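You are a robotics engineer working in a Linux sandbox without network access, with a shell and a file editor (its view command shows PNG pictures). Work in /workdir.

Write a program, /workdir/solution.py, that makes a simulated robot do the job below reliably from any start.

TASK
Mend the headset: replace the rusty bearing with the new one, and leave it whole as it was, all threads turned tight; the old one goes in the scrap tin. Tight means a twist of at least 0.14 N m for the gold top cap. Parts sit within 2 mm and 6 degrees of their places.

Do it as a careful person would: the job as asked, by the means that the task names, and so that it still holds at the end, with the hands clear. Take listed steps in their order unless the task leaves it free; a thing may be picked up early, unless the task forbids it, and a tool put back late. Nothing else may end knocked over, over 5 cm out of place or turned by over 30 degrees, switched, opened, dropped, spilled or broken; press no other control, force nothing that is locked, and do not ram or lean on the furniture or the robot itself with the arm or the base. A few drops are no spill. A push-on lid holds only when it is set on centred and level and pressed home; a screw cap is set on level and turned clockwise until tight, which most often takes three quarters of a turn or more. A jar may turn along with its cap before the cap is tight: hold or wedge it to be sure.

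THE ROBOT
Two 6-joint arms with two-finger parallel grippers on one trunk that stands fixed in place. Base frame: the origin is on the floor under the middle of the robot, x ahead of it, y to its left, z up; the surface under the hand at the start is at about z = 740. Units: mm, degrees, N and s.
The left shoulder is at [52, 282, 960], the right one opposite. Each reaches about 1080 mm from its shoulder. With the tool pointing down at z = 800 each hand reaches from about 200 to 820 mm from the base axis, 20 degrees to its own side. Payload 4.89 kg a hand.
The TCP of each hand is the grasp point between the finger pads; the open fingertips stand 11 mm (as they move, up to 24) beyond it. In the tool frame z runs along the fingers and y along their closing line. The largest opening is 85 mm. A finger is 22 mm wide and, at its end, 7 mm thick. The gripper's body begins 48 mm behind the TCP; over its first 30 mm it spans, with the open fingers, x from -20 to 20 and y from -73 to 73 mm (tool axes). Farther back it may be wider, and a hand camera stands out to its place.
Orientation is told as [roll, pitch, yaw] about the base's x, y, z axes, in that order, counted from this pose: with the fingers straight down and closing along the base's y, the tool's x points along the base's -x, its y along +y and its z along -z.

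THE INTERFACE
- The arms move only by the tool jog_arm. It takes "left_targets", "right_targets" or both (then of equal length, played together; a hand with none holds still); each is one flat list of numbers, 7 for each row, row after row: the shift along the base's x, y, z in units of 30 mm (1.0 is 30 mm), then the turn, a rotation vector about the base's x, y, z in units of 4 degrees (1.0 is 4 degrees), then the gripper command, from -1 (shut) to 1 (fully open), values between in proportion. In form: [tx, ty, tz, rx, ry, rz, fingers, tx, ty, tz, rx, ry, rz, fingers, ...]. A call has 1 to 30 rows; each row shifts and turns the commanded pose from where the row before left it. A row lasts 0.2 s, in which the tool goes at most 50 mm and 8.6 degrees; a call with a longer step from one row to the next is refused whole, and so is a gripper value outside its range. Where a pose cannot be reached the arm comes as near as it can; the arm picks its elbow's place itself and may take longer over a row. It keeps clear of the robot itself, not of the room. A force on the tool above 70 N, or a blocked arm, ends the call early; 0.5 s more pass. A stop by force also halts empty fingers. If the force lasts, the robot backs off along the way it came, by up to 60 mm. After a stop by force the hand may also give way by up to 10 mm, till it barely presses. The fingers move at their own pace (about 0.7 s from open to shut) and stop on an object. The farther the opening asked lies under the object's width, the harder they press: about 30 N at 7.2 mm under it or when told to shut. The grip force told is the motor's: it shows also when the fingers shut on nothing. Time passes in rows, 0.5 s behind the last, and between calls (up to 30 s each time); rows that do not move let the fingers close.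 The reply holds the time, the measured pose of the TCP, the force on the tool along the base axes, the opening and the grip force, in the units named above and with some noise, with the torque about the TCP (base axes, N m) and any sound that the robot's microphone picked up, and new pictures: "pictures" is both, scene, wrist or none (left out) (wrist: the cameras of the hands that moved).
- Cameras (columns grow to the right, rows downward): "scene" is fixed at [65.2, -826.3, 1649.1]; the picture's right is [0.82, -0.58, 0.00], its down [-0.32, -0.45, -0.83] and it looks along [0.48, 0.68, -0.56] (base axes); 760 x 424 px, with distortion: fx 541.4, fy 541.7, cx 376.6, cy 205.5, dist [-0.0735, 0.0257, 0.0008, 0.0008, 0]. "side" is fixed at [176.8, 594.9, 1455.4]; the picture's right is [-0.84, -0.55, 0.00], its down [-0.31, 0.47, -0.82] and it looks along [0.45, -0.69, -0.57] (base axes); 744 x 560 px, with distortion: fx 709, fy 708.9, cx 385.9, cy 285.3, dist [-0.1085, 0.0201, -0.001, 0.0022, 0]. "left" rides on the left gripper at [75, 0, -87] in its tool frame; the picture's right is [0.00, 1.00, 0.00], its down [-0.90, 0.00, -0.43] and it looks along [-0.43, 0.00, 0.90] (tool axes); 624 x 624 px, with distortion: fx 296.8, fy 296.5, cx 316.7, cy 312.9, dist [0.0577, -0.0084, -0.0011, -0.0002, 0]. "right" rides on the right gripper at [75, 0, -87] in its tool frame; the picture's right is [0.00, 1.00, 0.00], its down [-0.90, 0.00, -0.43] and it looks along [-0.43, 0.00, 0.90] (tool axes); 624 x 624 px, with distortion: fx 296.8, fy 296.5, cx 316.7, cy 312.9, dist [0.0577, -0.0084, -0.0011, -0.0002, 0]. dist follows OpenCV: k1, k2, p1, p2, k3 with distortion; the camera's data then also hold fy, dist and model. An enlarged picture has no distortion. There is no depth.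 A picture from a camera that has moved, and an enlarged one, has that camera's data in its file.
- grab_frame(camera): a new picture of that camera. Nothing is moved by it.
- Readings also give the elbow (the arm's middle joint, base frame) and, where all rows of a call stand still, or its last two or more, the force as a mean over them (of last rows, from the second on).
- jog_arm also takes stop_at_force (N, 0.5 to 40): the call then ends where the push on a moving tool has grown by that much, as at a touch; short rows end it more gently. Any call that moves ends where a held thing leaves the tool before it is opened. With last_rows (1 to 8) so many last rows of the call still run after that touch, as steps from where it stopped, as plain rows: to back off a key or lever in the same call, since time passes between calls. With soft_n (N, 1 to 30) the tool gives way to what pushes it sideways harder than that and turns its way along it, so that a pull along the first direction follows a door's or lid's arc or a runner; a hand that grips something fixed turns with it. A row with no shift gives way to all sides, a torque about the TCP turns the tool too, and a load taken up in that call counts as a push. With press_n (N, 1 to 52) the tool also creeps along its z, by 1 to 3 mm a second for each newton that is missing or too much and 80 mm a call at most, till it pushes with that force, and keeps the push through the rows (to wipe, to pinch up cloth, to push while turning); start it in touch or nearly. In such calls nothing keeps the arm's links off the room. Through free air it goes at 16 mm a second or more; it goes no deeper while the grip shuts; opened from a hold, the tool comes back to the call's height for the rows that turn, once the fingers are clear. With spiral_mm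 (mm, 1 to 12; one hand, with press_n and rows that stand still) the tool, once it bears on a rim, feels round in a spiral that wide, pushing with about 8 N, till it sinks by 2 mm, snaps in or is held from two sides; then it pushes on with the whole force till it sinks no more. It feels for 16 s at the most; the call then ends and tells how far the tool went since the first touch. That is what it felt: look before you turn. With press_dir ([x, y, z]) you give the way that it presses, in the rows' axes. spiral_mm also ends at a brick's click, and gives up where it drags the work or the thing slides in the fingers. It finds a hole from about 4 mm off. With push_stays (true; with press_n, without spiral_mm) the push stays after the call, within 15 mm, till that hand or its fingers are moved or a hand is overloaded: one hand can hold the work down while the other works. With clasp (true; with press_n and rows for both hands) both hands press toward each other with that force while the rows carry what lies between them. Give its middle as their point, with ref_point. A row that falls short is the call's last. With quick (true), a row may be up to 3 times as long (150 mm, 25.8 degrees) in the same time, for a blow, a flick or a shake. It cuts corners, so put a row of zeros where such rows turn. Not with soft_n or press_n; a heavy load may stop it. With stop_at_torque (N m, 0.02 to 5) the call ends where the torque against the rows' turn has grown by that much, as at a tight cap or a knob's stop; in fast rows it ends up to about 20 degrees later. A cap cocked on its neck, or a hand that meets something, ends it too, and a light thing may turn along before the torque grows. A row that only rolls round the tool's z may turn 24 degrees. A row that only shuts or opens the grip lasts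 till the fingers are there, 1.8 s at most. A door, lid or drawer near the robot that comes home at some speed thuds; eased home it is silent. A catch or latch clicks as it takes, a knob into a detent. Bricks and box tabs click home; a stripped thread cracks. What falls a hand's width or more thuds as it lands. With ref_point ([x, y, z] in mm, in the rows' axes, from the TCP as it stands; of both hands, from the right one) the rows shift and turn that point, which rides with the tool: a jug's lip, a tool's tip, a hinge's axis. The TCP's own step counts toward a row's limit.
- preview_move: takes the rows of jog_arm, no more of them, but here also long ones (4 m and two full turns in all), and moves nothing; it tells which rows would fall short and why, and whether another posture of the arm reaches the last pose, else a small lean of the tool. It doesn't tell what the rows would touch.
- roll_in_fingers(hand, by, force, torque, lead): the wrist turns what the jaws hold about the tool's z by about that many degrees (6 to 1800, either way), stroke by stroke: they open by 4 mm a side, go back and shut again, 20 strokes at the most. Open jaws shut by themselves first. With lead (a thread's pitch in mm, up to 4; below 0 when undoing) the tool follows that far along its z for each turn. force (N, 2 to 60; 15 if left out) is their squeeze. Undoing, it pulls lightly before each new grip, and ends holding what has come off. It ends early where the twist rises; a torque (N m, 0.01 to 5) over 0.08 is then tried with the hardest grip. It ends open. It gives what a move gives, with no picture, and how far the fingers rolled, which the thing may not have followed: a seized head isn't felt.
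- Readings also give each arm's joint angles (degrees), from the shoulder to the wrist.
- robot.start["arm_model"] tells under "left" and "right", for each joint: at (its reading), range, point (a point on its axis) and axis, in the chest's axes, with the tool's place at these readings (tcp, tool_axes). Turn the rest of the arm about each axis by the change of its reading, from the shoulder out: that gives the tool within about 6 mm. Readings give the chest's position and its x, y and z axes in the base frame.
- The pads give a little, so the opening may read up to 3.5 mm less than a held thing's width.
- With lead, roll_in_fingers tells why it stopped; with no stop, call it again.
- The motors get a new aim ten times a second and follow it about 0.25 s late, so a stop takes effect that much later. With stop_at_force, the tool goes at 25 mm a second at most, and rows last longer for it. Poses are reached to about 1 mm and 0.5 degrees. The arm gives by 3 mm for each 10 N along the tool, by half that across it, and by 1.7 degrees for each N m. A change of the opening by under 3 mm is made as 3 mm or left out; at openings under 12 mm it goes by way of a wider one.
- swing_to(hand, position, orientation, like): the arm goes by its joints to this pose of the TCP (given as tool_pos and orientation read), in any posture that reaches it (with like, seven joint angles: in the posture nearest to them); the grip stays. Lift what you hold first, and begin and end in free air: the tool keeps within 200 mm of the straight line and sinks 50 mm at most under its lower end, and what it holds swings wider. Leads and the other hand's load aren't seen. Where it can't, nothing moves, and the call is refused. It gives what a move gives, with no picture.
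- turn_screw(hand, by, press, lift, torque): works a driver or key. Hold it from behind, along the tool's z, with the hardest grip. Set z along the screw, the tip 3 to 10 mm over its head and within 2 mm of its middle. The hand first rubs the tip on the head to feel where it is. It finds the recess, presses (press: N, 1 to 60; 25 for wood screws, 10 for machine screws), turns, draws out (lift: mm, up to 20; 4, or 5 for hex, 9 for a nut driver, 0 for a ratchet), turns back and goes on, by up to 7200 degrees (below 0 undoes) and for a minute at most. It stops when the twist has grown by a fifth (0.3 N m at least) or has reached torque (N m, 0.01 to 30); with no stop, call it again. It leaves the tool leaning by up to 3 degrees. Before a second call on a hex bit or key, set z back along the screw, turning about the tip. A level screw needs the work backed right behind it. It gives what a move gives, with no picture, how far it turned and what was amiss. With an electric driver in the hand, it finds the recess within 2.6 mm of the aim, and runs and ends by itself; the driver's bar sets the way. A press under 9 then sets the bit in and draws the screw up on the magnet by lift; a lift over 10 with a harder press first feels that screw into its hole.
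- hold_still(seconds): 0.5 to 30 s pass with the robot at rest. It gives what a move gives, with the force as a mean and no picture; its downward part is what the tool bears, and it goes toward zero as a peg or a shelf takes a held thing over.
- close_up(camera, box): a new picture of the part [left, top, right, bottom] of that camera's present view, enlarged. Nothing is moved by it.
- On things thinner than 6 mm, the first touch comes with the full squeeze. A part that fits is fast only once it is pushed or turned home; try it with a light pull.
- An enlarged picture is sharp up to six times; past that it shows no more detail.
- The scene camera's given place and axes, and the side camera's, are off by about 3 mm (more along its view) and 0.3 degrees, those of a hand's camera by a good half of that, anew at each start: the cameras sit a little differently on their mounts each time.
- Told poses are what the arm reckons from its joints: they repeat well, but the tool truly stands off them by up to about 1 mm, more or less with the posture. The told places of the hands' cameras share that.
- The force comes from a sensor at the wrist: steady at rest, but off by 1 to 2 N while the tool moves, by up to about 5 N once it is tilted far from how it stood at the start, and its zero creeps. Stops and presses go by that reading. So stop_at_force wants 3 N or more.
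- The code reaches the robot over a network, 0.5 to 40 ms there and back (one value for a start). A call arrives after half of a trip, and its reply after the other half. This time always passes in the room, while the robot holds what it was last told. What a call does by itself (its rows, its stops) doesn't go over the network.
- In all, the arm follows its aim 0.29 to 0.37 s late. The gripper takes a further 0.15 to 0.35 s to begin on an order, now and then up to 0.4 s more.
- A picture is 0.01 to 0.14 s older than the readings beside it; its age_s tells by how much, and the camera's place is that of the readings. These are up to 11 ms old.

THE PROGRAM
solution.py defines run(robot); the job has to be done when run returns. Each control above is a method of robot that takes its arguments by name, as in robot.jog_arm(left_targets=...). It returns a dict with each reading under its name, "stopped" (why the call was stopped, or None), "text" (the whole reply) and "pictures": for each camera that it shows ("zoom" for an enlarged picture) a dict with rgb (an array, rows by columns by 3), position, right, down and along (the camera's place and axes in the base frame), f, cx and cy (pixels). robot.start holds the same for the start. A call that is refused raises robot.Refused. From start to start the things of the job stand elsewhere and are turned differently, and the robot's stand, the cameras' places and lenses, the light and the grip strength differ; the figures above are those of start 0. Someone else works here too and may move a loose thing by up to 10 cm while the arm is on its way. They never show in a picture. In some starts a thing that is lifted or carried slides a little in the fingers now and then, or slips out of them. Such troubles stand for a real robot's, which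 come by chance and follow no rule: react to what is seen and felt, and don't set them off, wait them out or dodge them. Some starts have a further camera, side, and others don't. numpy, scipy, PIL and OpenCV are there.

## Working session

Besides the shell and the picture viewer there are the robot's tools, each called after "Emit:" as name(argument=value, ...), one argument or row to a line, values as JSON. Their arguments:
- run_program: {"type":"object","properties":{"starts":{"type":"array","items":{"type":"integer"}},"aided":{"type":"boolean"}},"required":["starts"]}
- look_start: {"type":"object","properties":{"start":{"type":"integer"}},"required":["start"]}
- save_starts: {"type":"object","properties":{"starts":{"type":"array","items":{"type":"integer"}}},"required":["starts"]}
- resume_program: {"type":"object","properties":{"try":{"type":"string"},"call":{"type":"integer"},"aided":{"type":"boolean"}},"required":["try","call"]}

Start 0 reads:
time_s: 0.0
left_tool_pos: [496.4, 260.5, 1192.0]
left_orientation: [0.0, -0.1, 0.0]
left_contact_force: [0.0, 0.0, 0.0]
left_wrist_torque: [0.0, 0.0, 0.0]
left_gripper_width: 85.2
left_grip_force: 0.0
left_joint angles: [3.3, -5.9, 0.0, 88.4, 82.5, 90.0, 3.3]
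left_elbow: [16.0, 415.9, 1383.0]
right_tool_pos: [517.4, -216.0, 1165.7]
right_orientation: [0.0, 0.0, 0.0]
right_contact_force: [0.0, 0.0, 0.0]
right_wrist_torque: [0.0, 0.0, 0.0]
right_gripper_width: 85.2
right_grip_force: 0.1
right_joint angles: [8.5, -1.2, 0.0, 87.8, 86.7, 90.0, 8.5]
right_elbow: [50.1, -414.2, 1385.0]
chest position: [0.2, 0.0, 960.1]
chest axes: [[1.0, 0.0, 0.0], [0.0, 1.0, 0.0], [0.0, 0.0, 1.0]]
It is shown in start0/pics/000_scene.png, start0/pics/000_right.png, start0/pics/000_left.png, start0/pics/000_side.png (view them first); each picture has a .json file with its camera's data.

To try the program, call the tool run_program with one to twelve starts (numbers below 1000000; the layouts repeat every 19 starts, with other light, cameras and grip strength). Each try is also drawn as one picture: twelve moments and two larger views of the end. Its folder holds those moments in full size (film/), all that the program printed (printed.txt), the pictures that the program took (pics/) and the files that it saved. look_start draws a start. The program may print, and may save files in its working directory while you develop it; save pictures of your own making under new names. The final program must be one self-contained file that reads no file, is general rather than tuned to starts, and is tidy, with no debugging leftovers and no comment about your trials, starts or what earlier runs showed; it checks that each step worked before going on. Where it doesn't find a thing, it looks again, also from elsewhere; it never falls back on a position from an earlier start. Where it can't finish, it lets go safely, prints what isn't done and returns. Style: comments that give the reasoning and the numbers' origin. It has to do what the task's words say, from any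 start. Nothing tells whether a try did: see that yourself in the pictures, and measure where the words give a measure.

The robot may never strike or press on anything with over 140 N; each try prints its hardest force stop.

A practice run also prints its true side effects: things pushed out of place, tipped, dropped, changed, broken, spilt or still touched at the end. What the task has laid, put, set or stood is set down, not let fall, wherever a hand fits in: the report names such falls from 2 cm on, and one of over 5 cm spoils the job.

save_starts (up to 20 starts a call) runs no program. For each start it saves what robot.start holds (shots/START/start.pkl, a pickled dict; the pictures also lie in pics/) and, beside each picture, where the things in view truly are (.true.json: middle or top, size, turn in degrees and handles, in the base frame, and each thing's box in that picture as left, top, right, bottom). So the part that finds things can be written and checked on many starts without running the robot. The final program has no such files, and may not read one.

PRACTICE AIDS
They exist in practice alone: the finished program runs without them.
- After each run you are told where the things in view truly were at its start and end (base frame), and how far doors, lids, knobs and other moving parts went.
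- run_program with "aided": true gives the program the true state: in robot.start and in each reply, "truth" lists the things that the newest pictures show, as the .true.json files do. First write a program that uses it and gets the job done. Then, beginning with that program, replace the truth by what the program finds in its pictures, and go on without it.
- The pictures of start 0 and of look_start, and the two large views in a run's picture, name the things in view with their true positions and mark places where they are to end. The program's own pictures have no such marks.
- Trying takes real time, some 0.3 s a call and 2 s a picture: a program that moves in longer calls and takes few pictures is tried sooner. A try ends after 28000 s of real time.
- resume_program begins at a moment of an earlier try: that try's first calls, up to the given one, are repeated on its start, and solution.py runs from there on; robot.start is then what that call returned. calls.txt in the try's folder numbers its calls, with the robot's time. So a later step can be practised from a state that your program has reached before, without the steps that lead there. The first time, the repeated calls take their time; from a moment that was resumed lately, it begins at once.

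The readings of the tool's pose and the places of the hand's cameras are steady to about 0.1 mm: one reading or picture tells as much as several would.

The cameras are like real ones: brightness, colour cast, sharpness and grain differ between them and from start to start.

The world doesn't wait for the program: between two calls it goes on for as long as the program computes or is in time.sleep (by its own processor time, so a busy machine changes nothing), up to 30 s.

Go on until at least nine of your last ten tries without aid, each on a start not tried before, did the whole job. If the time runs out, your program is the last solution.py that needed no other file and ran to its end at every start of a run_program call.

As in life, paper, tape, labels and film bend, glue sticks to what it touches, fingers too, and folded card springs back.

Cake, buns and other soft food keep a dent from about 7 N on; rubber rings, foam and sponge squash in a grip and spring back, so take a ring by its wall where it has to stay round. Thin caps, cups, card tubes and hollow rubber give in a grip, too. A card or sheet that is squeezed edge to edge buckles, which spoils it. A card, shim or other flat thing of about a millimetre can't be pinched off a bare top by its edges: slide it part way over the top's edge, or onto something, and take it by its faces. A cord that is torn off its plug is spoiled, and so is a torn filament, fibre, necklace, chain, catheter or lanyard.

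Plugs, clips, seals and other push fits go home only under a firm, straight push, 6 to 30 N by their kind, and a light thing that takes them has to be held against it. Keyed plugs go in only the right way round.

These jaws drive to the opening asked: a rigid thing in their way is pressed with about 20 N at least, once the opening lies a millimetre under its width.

```bash
cd /workdir; ls -laR . | head -50; for f in start0/pics/*.json; do echo $f; cat $f; echo; done; nproc; free -g; python3 -c "import cv2, numpy, scipy; print(cv2.__version__, numpy.__version__, scipy.__version__)"; pip list 2>/dev/null
```

```text
.:
total 16
drwxr-xr-x  4 agent agent 4096 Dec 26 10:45 .
drwxr-xr-x 22 root  root  4096 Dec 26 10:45 ..
drwxr-xr-x  2 agent agent 4096 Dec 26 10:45 pics
drwxr-xr-x  3 agent agent 4096 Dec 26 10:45 start0

./pics:
total 8
drwxr-xr-x 2 agent agent 4096 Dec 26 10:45 .
drwxr-xr-x 4 agent agent 4096 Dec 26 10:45 ..

./start0:
total 12
drwxr-xr-x 3 agent agent 4096 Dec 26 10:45 .
drwxr-xr-x 4 agent agent 4096 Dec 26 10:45 ..
drwxr-xr-x 2 agent agent 4096 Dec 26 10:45 pics

./start0/pics:
total 2200
drwxr-xr-x 2 agent agent   4096 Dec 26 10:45 .
drwxr-xr-x 3 agent agent   4096 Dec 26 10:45 ..
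-rw-r--r-- 1 agent agent    273 Jan  1  1970 000_left.json
-rw-r--r-- 1 agent agent 492724 Jan  1  1970 000_left.png
-rw-r--r-- 1 agent agent    272 Jan  1  1970 000_right.json
-rw-r--r-- 1 agent agent 541691 Jan  1  1970 000_right.png
-rw-r--r-- 1 agent agent    274 Jan  1  1970 000_scene.json
-rw-r--r-- 1 agent agent 545374 Jan  1  1970 000_scene.png
-rw-r--r-- 1 agent agent    272 Jan  1  1970 000_side.json
-rw-r--r-- 1 agent agent 636280 Jan  1  1970 000_side.png
start0/pics/000_left.json
{"position": [421.6, 261.0, 1279.1], "right": [0.0003, 1.0, 0.0015], "down": [0.9024, -0.0009, 0.4309], "along": [0.4309, 0.0012, -0.9024], "f": 296.8, "cx": 316.7, "cy": 312.9, "fy": 296.5, "dist": [0.0577, -0.0084, -0.0011, -0.0002, 0], "model": "radial", "age_s": 0.026}
start0/pics/000_right.json
{"position": [442.9, -216.0, 1251.8], "right": [0.001, 1.0, 0.0016], "down": [0.9027, -0.0015, 0.4304], "along": [0.4304, 0.0011, -0.9027], "f": 296.8, "cx": 316.7, "cy": 312.9, "fy": 296.5, "dist": [0.0577, -0.0084, -0.0011, -0.0002, 0], "model": "radial", "age_s": 0.04}
start0/pics/000_scene.json
{"position": [65.2, -826.3, 1649.1], "right": [0.8169, -0.5768, 0.0], "down": [-0.3202, -0.4536, -0.8317], "along": [0.4797, 0.6794, -0.5552], "f": 541.4, "cx": 376.6, "cy": 205.5, "fy": 541.7, "dist": [-0.0735, 0.0257, 0.0008, 0.0008, 0], "model": "radial", "age_s": 0.046}
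start0/pics/000_side.json
{"position": [176.8, 594.9, 1455.4], "right": [-0.837, -0.5472, 0.0], "down": [-0.3099, 0.474, -0.8242], "along": [0.451, -0.6899, -0.5663], "f": 709.0, "cx": 385.9, "cy": 285.3, "fy": 708.9, "dist": [-0.1085, 0.0201, -0.001, 0.0022, 0], "model": "radial", "age_s": 0.028}
2
               total        used        free      shared  buff/cache   available
Mem:               3           0           3           0           0           3
Swap:              0           0           0
4.12.0 2.3.5 1.16.1
```

View /workdir/start0/pics/000_scene.png

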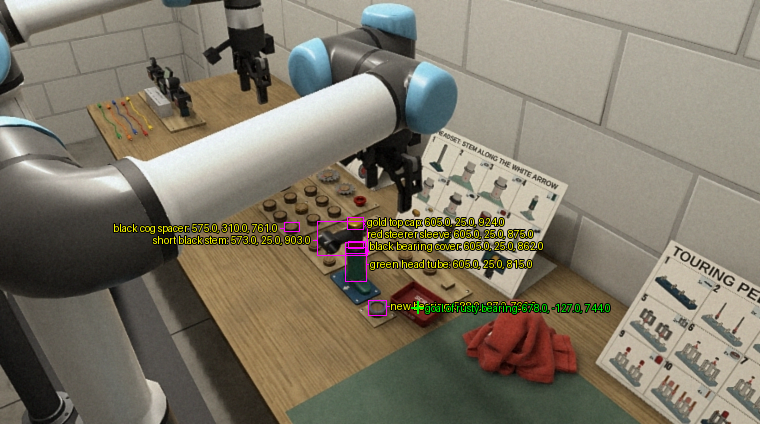

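View /workdir/start0/pics/000_right.png

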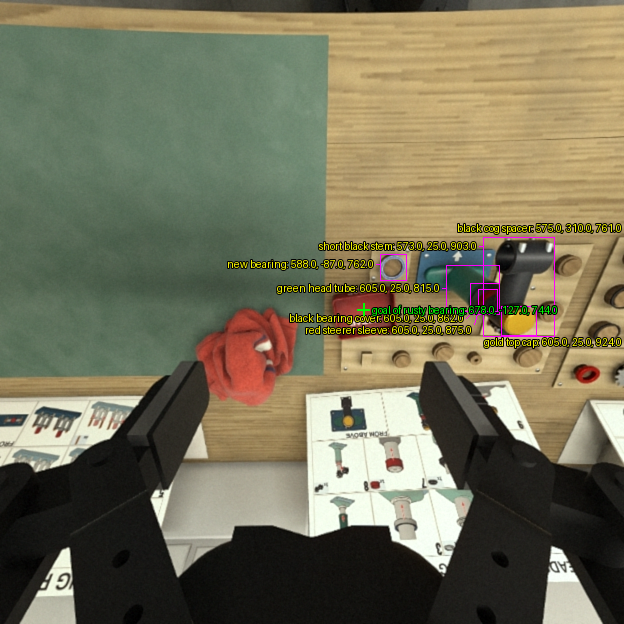

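View /workdir/start0/pics/000_left.png

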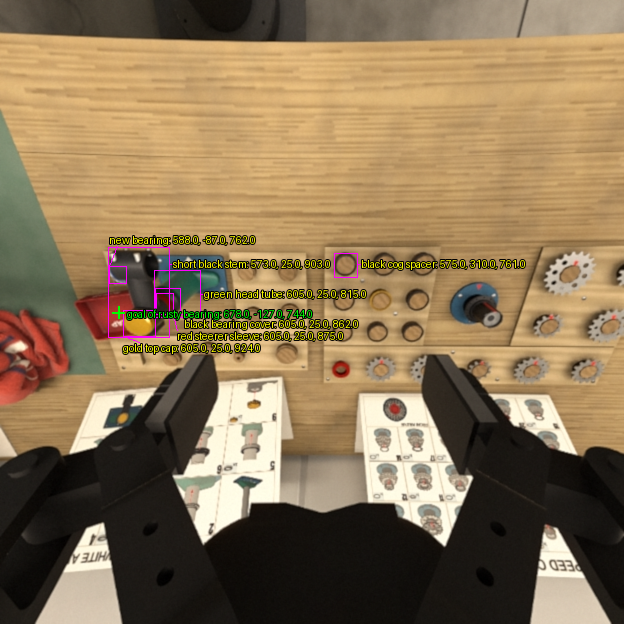

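View /workdir/start0/pics/000_side.png

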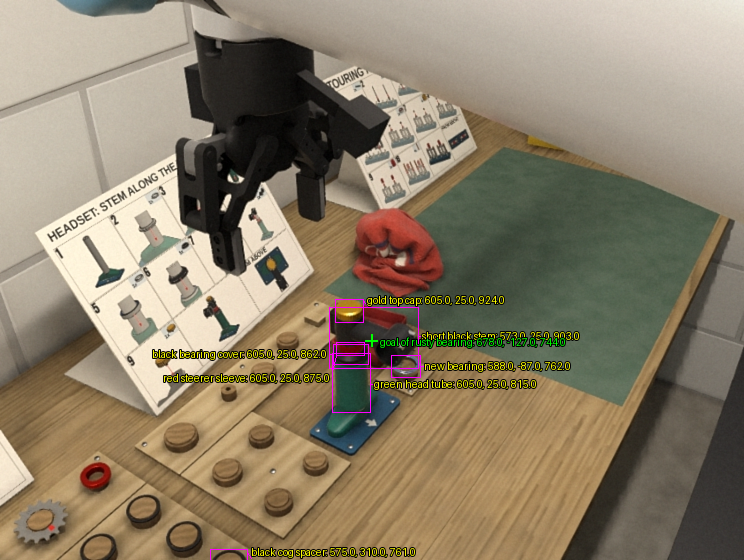

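Emit:
save_starts(
  starts=[0,1,2,3,4,5,6,7,8,9,10,11,12,13,14,15,16,17,18],
)

```text
shots/0: start.pkl, pics/000_scene.true.json, pics/000_right.true.json, pics/000_left.true.json, pics/000_side.true.json
shots/1: start.pkl, pics/000_scene.true.json, pics/000_right.true.json, pics/000_left.true.json, pics/000_side.true.json
shots/2: start.pkl, pics/000_scene.true.json, pics/000_right.true.json, pics/000_left.true.json, pics/000_side.true.json
shots/3: start.pkl, pics/000_scene.true.json, pics/000_right.true.json, pics/000_left.true.json, pics/000_side.true.json
shots/4: start.pkl, pics/000_scene.true.json, pics/000_right.true.json, pics/000_left.true.json, pics/000_side.true.json
shots/5: start.pkl, pics/000_scene.true.json, pics/000_right.true.json, pics/000_left.true.json, pics/000_side.true.json
shots/6: start.pkl, pics/000_scene.true.json, pics/000_right.true.json, pics/000_left.true.json, pics/000_side.true.json
shots/7: start.pkl, pics/000_scene.true.json, pics/000_right.true.json, pics/000_left.true.json, pics/000_side.true.json
shots/8: start.pkl, pics/000_scene.true.json, pics/000_right.true.json, pics/000_left.true.json, pics/000_side.true.json
shots/9: start.pkl, pics/000_scene.true.json, pics/000_right.true.json, pics/000_left.true.json, pics/000_side.true.json
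shots/10: start.pkl, pics/000_scene.true.json, pics/000_right.true.json, pics/000_left.true.json, pics/000_side.true.json
shots/11: start.pkl, pics/000_scene.true.json, pics/000_right.true.json, pics/000_left.true.json, pics/000_side.true.json
shots/12: start.pkl, pics/000_scene.true.json, pics/000_right.true.json, pics/000_left.true.json, pics/000_side.true.json
shots/13: start.pkl, pics/000_scene.true.json, pics/000_right.true.json, pics/000_left.true.json, pics/000_side.true.json
shots/14: start.pkl, pics/000_scene.true.json, pics/000_right.true.json, pics/000_left.true.json, pics/000_side.true.json
shots/15: start.pkl, pics/000_scene.true.json, pics/000_right.true.json, pics/000_left.true.json, pics/000_side.true.json
shots/16: start.pkl, pics/000_scene.true.json, pics/000_right.true.json, pics/000_left.true.json, pics/000_side.true.json
shots/17: start.pkl, pics/000_scene.true.json, pics/000_right.true.json, pics/000_left.true.json, pics/000_side.true.json
shots/18: start.pkl, pics/000_scene.true.json, pics/000_right.true.json, pics/000_left.true.json, pics/000_side.true.json
```

```bash
cd /workdir; ls -R shots/0; cat shots/0/pics/*.true.json; python3 -c "
import pickle
s=pickle.load(open('shots/0/start.pkl','rb'))
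for k,v in s.items():
    if k=='pictures':
        for c,p in v.items(): print(c,{a:(b.shape if a=='rgb' else b) for a,b in p.items()})
    else: print(k,repr(v))
"
```

```text
shots/0:
pics
start.pkl

shots/0/pics:
000_left.json
000_left.png
000_left.true.json
000_right.json
000_right.png
000_right.true.json
000_scene.json
000_scene.png
000_scene.true.json
000_side.json
000_side.png
000_side.true.json
{"time_s": 0.0, "things": [{"name": "green head tube", "centre": [605.0, 25.0, 815.0], "size": [47.0, 47.0, 80.0], "yaw": -90.0, "tilt": 0, "foot_top_z": [775.0, 855.0], "box": [154, 270, 200, 314]}, {"name": "new bearing", "centre": [588.0, -87.0, 762.0], "size": [41.0, 41.0, 8.0], "yaw": -90.0, "tilt": 0, "foot_top_z": [758.0, 766.0], "box": [109, 266, 126, 283]}, {"name": "black bearing cover", "centre": [605.0, 25.0, 862.0], "size": [46.0, 46.0, 12.0], "yaw": -90.0, "tilt": 0, "foot_top_z": [857.0, 868.0], "box": [155, 288, 180, 317]}, {"name": "red steerer sleeve", "centre": [605.0, 25.0, 875.0], "size": [34.0, 34.0, 15.0], "yaw": -90.0, "tilt": 0, "foot_top_z": [868.0, 883.0], "box": [156, 293, 173, 314]}, {"name": "short black stem", "centre": [573.0, 25.0, 903.0], "size": [40.0, 116.0, 40.0], "yaw": -90.0, "tilt": 0, "foot_top_z": [883.0, 923.0], "box": [108, 247, 169, 337]}, {"name": "gold top cap", "centre": [605.0, 25.0, 924.0], "size": [34.0, 34.0, 20.0], "yaw": -90.0, "tilt": 0, "foot_top_z": [915.0, 934.0], "box": [123, 310, 155, 336]}, {"name": "scrap tin", "top": [678.0, -127.0, 744.0], "size": [100.0, 76.0], "yaw": -80.0}, {"name": "black cog spacer", "centre": [575.0, 310.0, 761.0], "size": [41.0, 42.0, 3.0], "yaw": -90.0, "tilt": 0, "foot_top_z": [760.0, 763.0], "box": [334, 253, 357, 277]}]}{"time_s": 0.0, "things": [{"name": "green head tube", "centre":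 [605.0, 25.0, 815.0], "size": [47.0, 47.0, 80.0], "yaw": -90.0, "tilt": 0, "foot_top_z": [775.0, 855.0], "box": [446, 265, 499, 311]}, {"name": "new bearing", "centre": [588.0, -87.0, 762.0], "size": [41.0, 41.0, 8.0], "yaw": -90.0, "tilt": 0, "foot_top_z": [758.0, 766.0], "box": [380, 254, 406, 280]}, {"name": "black bearing cover", "centre": [605.0, 25.0, 862.0], "size": [46.0, 46.0, 12.0], "yaw": -90.0, "tilt": 0, "foot_top_z": [857.0, 868.0], "box": [470, 283, 499, 314]}, {"name": "red steerer sleeve", "centre": [605.0, 25.0, 875.0], "size": [34.0, 34.0, 15.0], "yaw": -90.0, "tilt": 0, "foot_top_z": [868.0, 883.0], "box": [478, 289, 497, 311]}, {"name": "short black stem", "centre": [573.0, 25.0, 903.0], "size": [40.0, 116.0, 40.0], "yaw": -90.0, "tilt": 0, "foot_top_z": [883.0, 923.0], "box": [483, 237, 554, 336]}, {"name": "gold top cap", "centre": [605.0, 25.0, 924.0], "size": [34.0, 34.0, 20.0], "yaw": -90.0, "tilt": 0, "foot_top_z": [915.0, 934.0], "box": [501, 306, 536, 335]}, {"name": "scrap tin", "top": [678.0, -127.0, 744.0], "size": [100.0, 76.0], "yaw": -80.0}, {"name": "black cog spacer", "centre": [575.0, 310.0, 761.0], "size": [41.0, 42.0, 3.0], "yaw": -90.0, "tilt": 0, "foot_top_z": [760.0, 763.0], "box": [629, 251, 636, 270]}]}{"time_s": 0.0, "things": [{"name": "green head tube", "centre": [605.0, 25.0, 815.0], "size": [47.0, 47.0, 80.0], "yaw": -90.0, "tilt": 0, "foot_top_z": [775.0, 855.0], "box": [345, 247, 366, 281]}, {"name": "new bearing", "centre": [588.0, -87.0, 762.0], "size": [41.0, 41.0, 8.0], "yaw": -90.0, "tilt": 0, "foot_top_z": [758.0, 766.0], "box": [368, 300, 386, 315]}, {"name": "black bearing cover", "centre": [605.0, 25.0, 862.0], "size": [46.0, 46.0, 12.0], "yaw": -90.0, "tilt": 0, "foot_top_z": [857.0, 868.0], "box": [345, 242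, 365, 253]}, {"name": "red steerer sleeve", "centre": [605.0, 25.0, 875.0], "size": [34.0, 34.0, 15.0], "yaw": -90.0, "tilt": 0, "foot_top_z": [868.0, 883.0], "box": [348, 241, 363, 248]}, {"name": "short black stem", "centre": [573.0, 25.0, 903.0], "size": [40.0, 116.0, 40.0], "yaw": -90.0, "tilt": 0, "foot_top_z": [883.0, 923.0], "box": [317, 221, 367, 255]}, {"name": "gold top cap", "centre": [605.0, 25.0, 924.0], "size": [34.0, 34.0, 20.0], "yaw": -90.0, "tilt": 0, "foot_top_z": [915.0, 934.0], "box": [347, 217, 363, 229]}, {"name": "scrap tin", "top": [678.0, -127.0, 744.0], "size": [100.0, 76.0], "yaw": -80.0}, {"name": "black cog spacer", "centre": [575.0, 310.0, 761.0], "size": [41.0, 42.0, 3.0], "yaw": -90.0, "tilt": 0, "foot_top_z": [760.0, 763.0], "box": [284, 222, 299, 231]}]}{"time_s": 0.0, "things": [{"name": "green head tube", "centre": [605.0, 25.0, 815.0], "size": [47.0, 47.0, 80.0], "yaw": -90.0, "tilt": 0, "foot_top_z": [775.0, 855.0], "box": [332, 353, 370, 412]}, {"name": "new bearing", "centre": [588.0, -87.0, 762.0], "size": [41.0, 41.0, 8.0], "yaw": -90.0, "tilt": 0, "foot_top_z": [758.0, 766.0], "box": [391, 355, 420, 377]}, {"name": "black bearing cover", "centre": [605.0, 25.0, 862.0], "size": [46.0, 46.0, 12.0], "yaw": -90.0, "tilt": 0, "foot_top_z": [857.0, 868.0], "box": [333, 344, 368, 364]}, {"name": "red steerer sleeve", "centre": [605.0, 25.0, 875.0], "size": [34.0, 34.0, 15.0], "yaw": -90.0, "tilt": 0, "foot_top_z": [868.0, 883.0], "box": [336, 342, 364, 355]}, {"name": "short black stem", "centre": [573.0, 25.0, 903.0], "size": [40.0, 116.0, 40.0], "yaw": -90.0, "tilt": 0, "foot_top_z": [883.0, 923.0], "box": [329, 307, 418, 368]}, {"name": "gold top cap", "centre": [605.0, 25.0, 924.0], "size": [34.0, 34.0, 20.0], "yaw": -90.0, "tilt":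 0, "foot_top_z": [915.0, 934.0], "box": [335, 299, 363, 322]}, {"name": "scrap tin", "top": [678.0, -127.0, 744.0], "size": [100.0, 76.0], "yaw": -80.0}, {"name": "black cog spacer", "centre": [575.0, 310.0, 761.0], "size": [41.0, 42.0, 3.0], "yaw": -90.0, "tilt": 0, "foot_top_z": [760.0, 763.0], "box": [210, 549, 247, 583]}]}stopped None
text 'time_s: 0.0\nleft_tool_pos: [496.4, 260.5, 1192.0]\nleft_orientation: [0.0, -0.1, 0.0]\nleft_contact_force: [0.0, 0.0, 0.0]\nleft_wrist_torque: [0.0, 0.0, 0.0]\nleft_gripper_width: 85.2\nleft_grip_force: 0.0\nleft_joint angles: [3.3, -5.9, 0.0, 88.4, 82.5, 90.0, 3.3]\nleft_elbow: [16.0, 415.9, 1383.0]\nright_tool_pos: [517.4, -216.0, 1165.7]\nright_orientation: [0.0, 0.0, 0.0]\nright_contact_force: [0.0, 0.0, 0.0]\nright_wrist_torque: [0.0, 0.0, 0.0]\nright_gripper_width: 85.2\nright_grip_force: 0.1\nright_joint angles: [8.5, -1.2, 0.0, 87.8, 86.7, 90.0, 8.5]\nright_elbow: [50.1, -414.2, 1385.0]\nchest position: [0.2, 0.0, 960.1]\nchest axes: [[1.0, 0.0, 0.0], [0.0, 1.0, 0.0], [0.0, 0.0, 1.0]]'
time_s 0.0
left_tool_pos [496.4, 260.5, 1192.0]
left_orientation [0.0, -0.1, 0.0]
left_contact_force [0.0, 0.0, 0.0]
left_wrist_torque [0.0, 0.0, 0.0]
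left_gripper_width 85.2
left_grip_force 0.0
left_joint angles [3.3, -5.9, 0.0, 88.4, 82.5, 90.0, 3.3]
left_elbow [16.0, 415.9, 1383.0]
right_tool_pos [517.4, -216.0, 1165.7]
right_orientation [0.0, 0.0, 0.0]
right_contact_force [0.0, 0.0, 0.0]
right_wrist_torque [0.0, 0.0, 0.0]
right_gripper_width 85.2
right_grip_force 0.1
right_joint angles [8.5, -1.2, 0.0, 87.8, 86.7, 90.0, 8.5]
right_elbow [50.1, -414.2, 1385.0]
chest position [0.2, 0.0, 960.1]
chest axes [[1.0, 0.0, 0.0], [0.0, 1.0, 0.0], [0.0, 0.0, 1.0]]
scene {'position': array([  65.2, -826.3, 1649.1]), 'right': array([ 0.8169, -0.5768,  0.    ]), 'down': array([-0.3202, -0.4536, -0.8317]), 'along': array([ 0.4797,  0.6794, -0.5552]), 'f': 541.4, 'cx': 376.6, 'cy': 205.5, 'fy': 541.7, 'dist': array([-0.0735,  0.0257,  0.0008,  0.0008,  0.    ]), 'model': 'radial', 'age_s': 0.046, 'rgb': (424, 760, 3)}
right {'position': array([ 442.9, -216. , 1251.8]), 'right': array([0.001 , 1.    , 0.0016]), 'down': array([ 0.9027, -0.0015,  0.4304]), 'along': array([ 0.4304,  0.0011, -0.9027]), 'f': 296.8, 'cx': 316.7, 'cy': 312.9, 'fy': 296.5, 'dist': array([ 0.0577, -0.0084, -0.0011, -0.0002,  0.    ]), 'model': 'radial', 'age_s': 0.04, 'rgb': (624, 624, 3)}
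left {'position': array([ 421.6,  261. , 1279.1]), 'right': array([3.0e-04, 1.0e+00, 1.5e-03]), 'down': array([ 9.024e-01, -9.000e-04,  4.309e-01]), 'along': array([ 0.4309,  0.0012, -0.9024]), 'f': 296.8, 'cx': 316.7, 'cy': 312.9, 'fy': 296.5, 'dist': array([ 0.0577, -0.0084, -0.0011, -0.0002,  0.    ]), 'model': 'radial', 'age_s': 0.026, 'rgb': (624, 624, 3)}
side {'position': array([ 176.8,  594.9, 1455.4]), 'right': array([-0.837 , -0.5472,  0.    ]), 'down': array([-0.3099,  0.474 , -0.8242]), 'along': array([ 0.451 , -0.6899, -0.5663]), 'f': 709.0, 'cx': 385.9, 'cy': 285.3, 'fy': 708.9, 'dist': array([-0.1085,  0.0201, -0.001 ,  0.0022,  0.    ]), 'model': 'radial', 'age_s': 0.028, 'rgb': (560, 744, 3)}
arm_model {'left': {'at': [3.31, -5.93, 0.0, 88.4, 82.54, 89.99, 3.32], 'range': [[-170.0, 170.0], [-95.0, 112.0], [0.0, 0.0], [2.0, 164.0], [-66.0, 273.0], [-170.0, 170.0], [-175.0, 175.0]], 'point': [[60.0, 420.0, 0.0], [52.0, 282.2, 0.0], [52.0, 282.2, 0.0], [15.8, 415.5, 422.7], [403.8, 393.1, 474.1], [396.4, 266.3, 474.1], [496.4, 260.5, 374.2]], 'axis': [[0.0, 0.0, -1.0], [0.0578, 0.9983, 0.0], [0.0, 0.0, 0.0], [0.0578, 0.9983, 0.0], [-0.0578, -0.9983, 0.0], [0.9983, -0.0578, 0.0012], [-0.0012, 0.0002, 1.0]], 'slides': [False, False, False, False, False, False, False], 'tcp': [496.5, 260.5, 232.1], 'tool_axes': [[-1.0, -0.0002, -0.0012], [-0.0002, 1.0, -0.0002], [0.0012, -0.0002, -1.0]]}, 'right': {'at': [8.52, -1.19, 0.0, 87.85, 86.67, 90.0, 8.54], 'range': [[-170.0, 170.0], [-95.0, 112.0], [0.0, 0.0], [2.0, 164.0], [-66.0, 273.0], [-170.0, 170.0], [-175.0, 175.0]], 'point': [[60.0, -420.0, 0.0], [39.6, -283.5, 0.0], [39.6, -283.5, 0.0], [50.2, -414.4, 424.9], [437.2, -356.4, 447.8], [418.4, -230.8, 447.8], [517.3, -216.0, 347.8]], 'axis': [[0.0, 0.0, 1.0], [-0.1482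, 0.989, 0.0], [0.0, 0.0, 0.0], [-0.1482, 0.989, 0.0], [0.1482, -0.989, 0.0], [-0.989, -0.1482, -0.0002], [0.0002, 0.0, -1.0]], 'slides': [False, False, False, False, False, False, False], 'tcp': [517.4, -216.0, 205.7], 'tool_axes': [[-1.0, 0.0003, -0.0002], [0.0003, 1.0, 0.0], [0.0002, 0.0, -1.0]]}}
```

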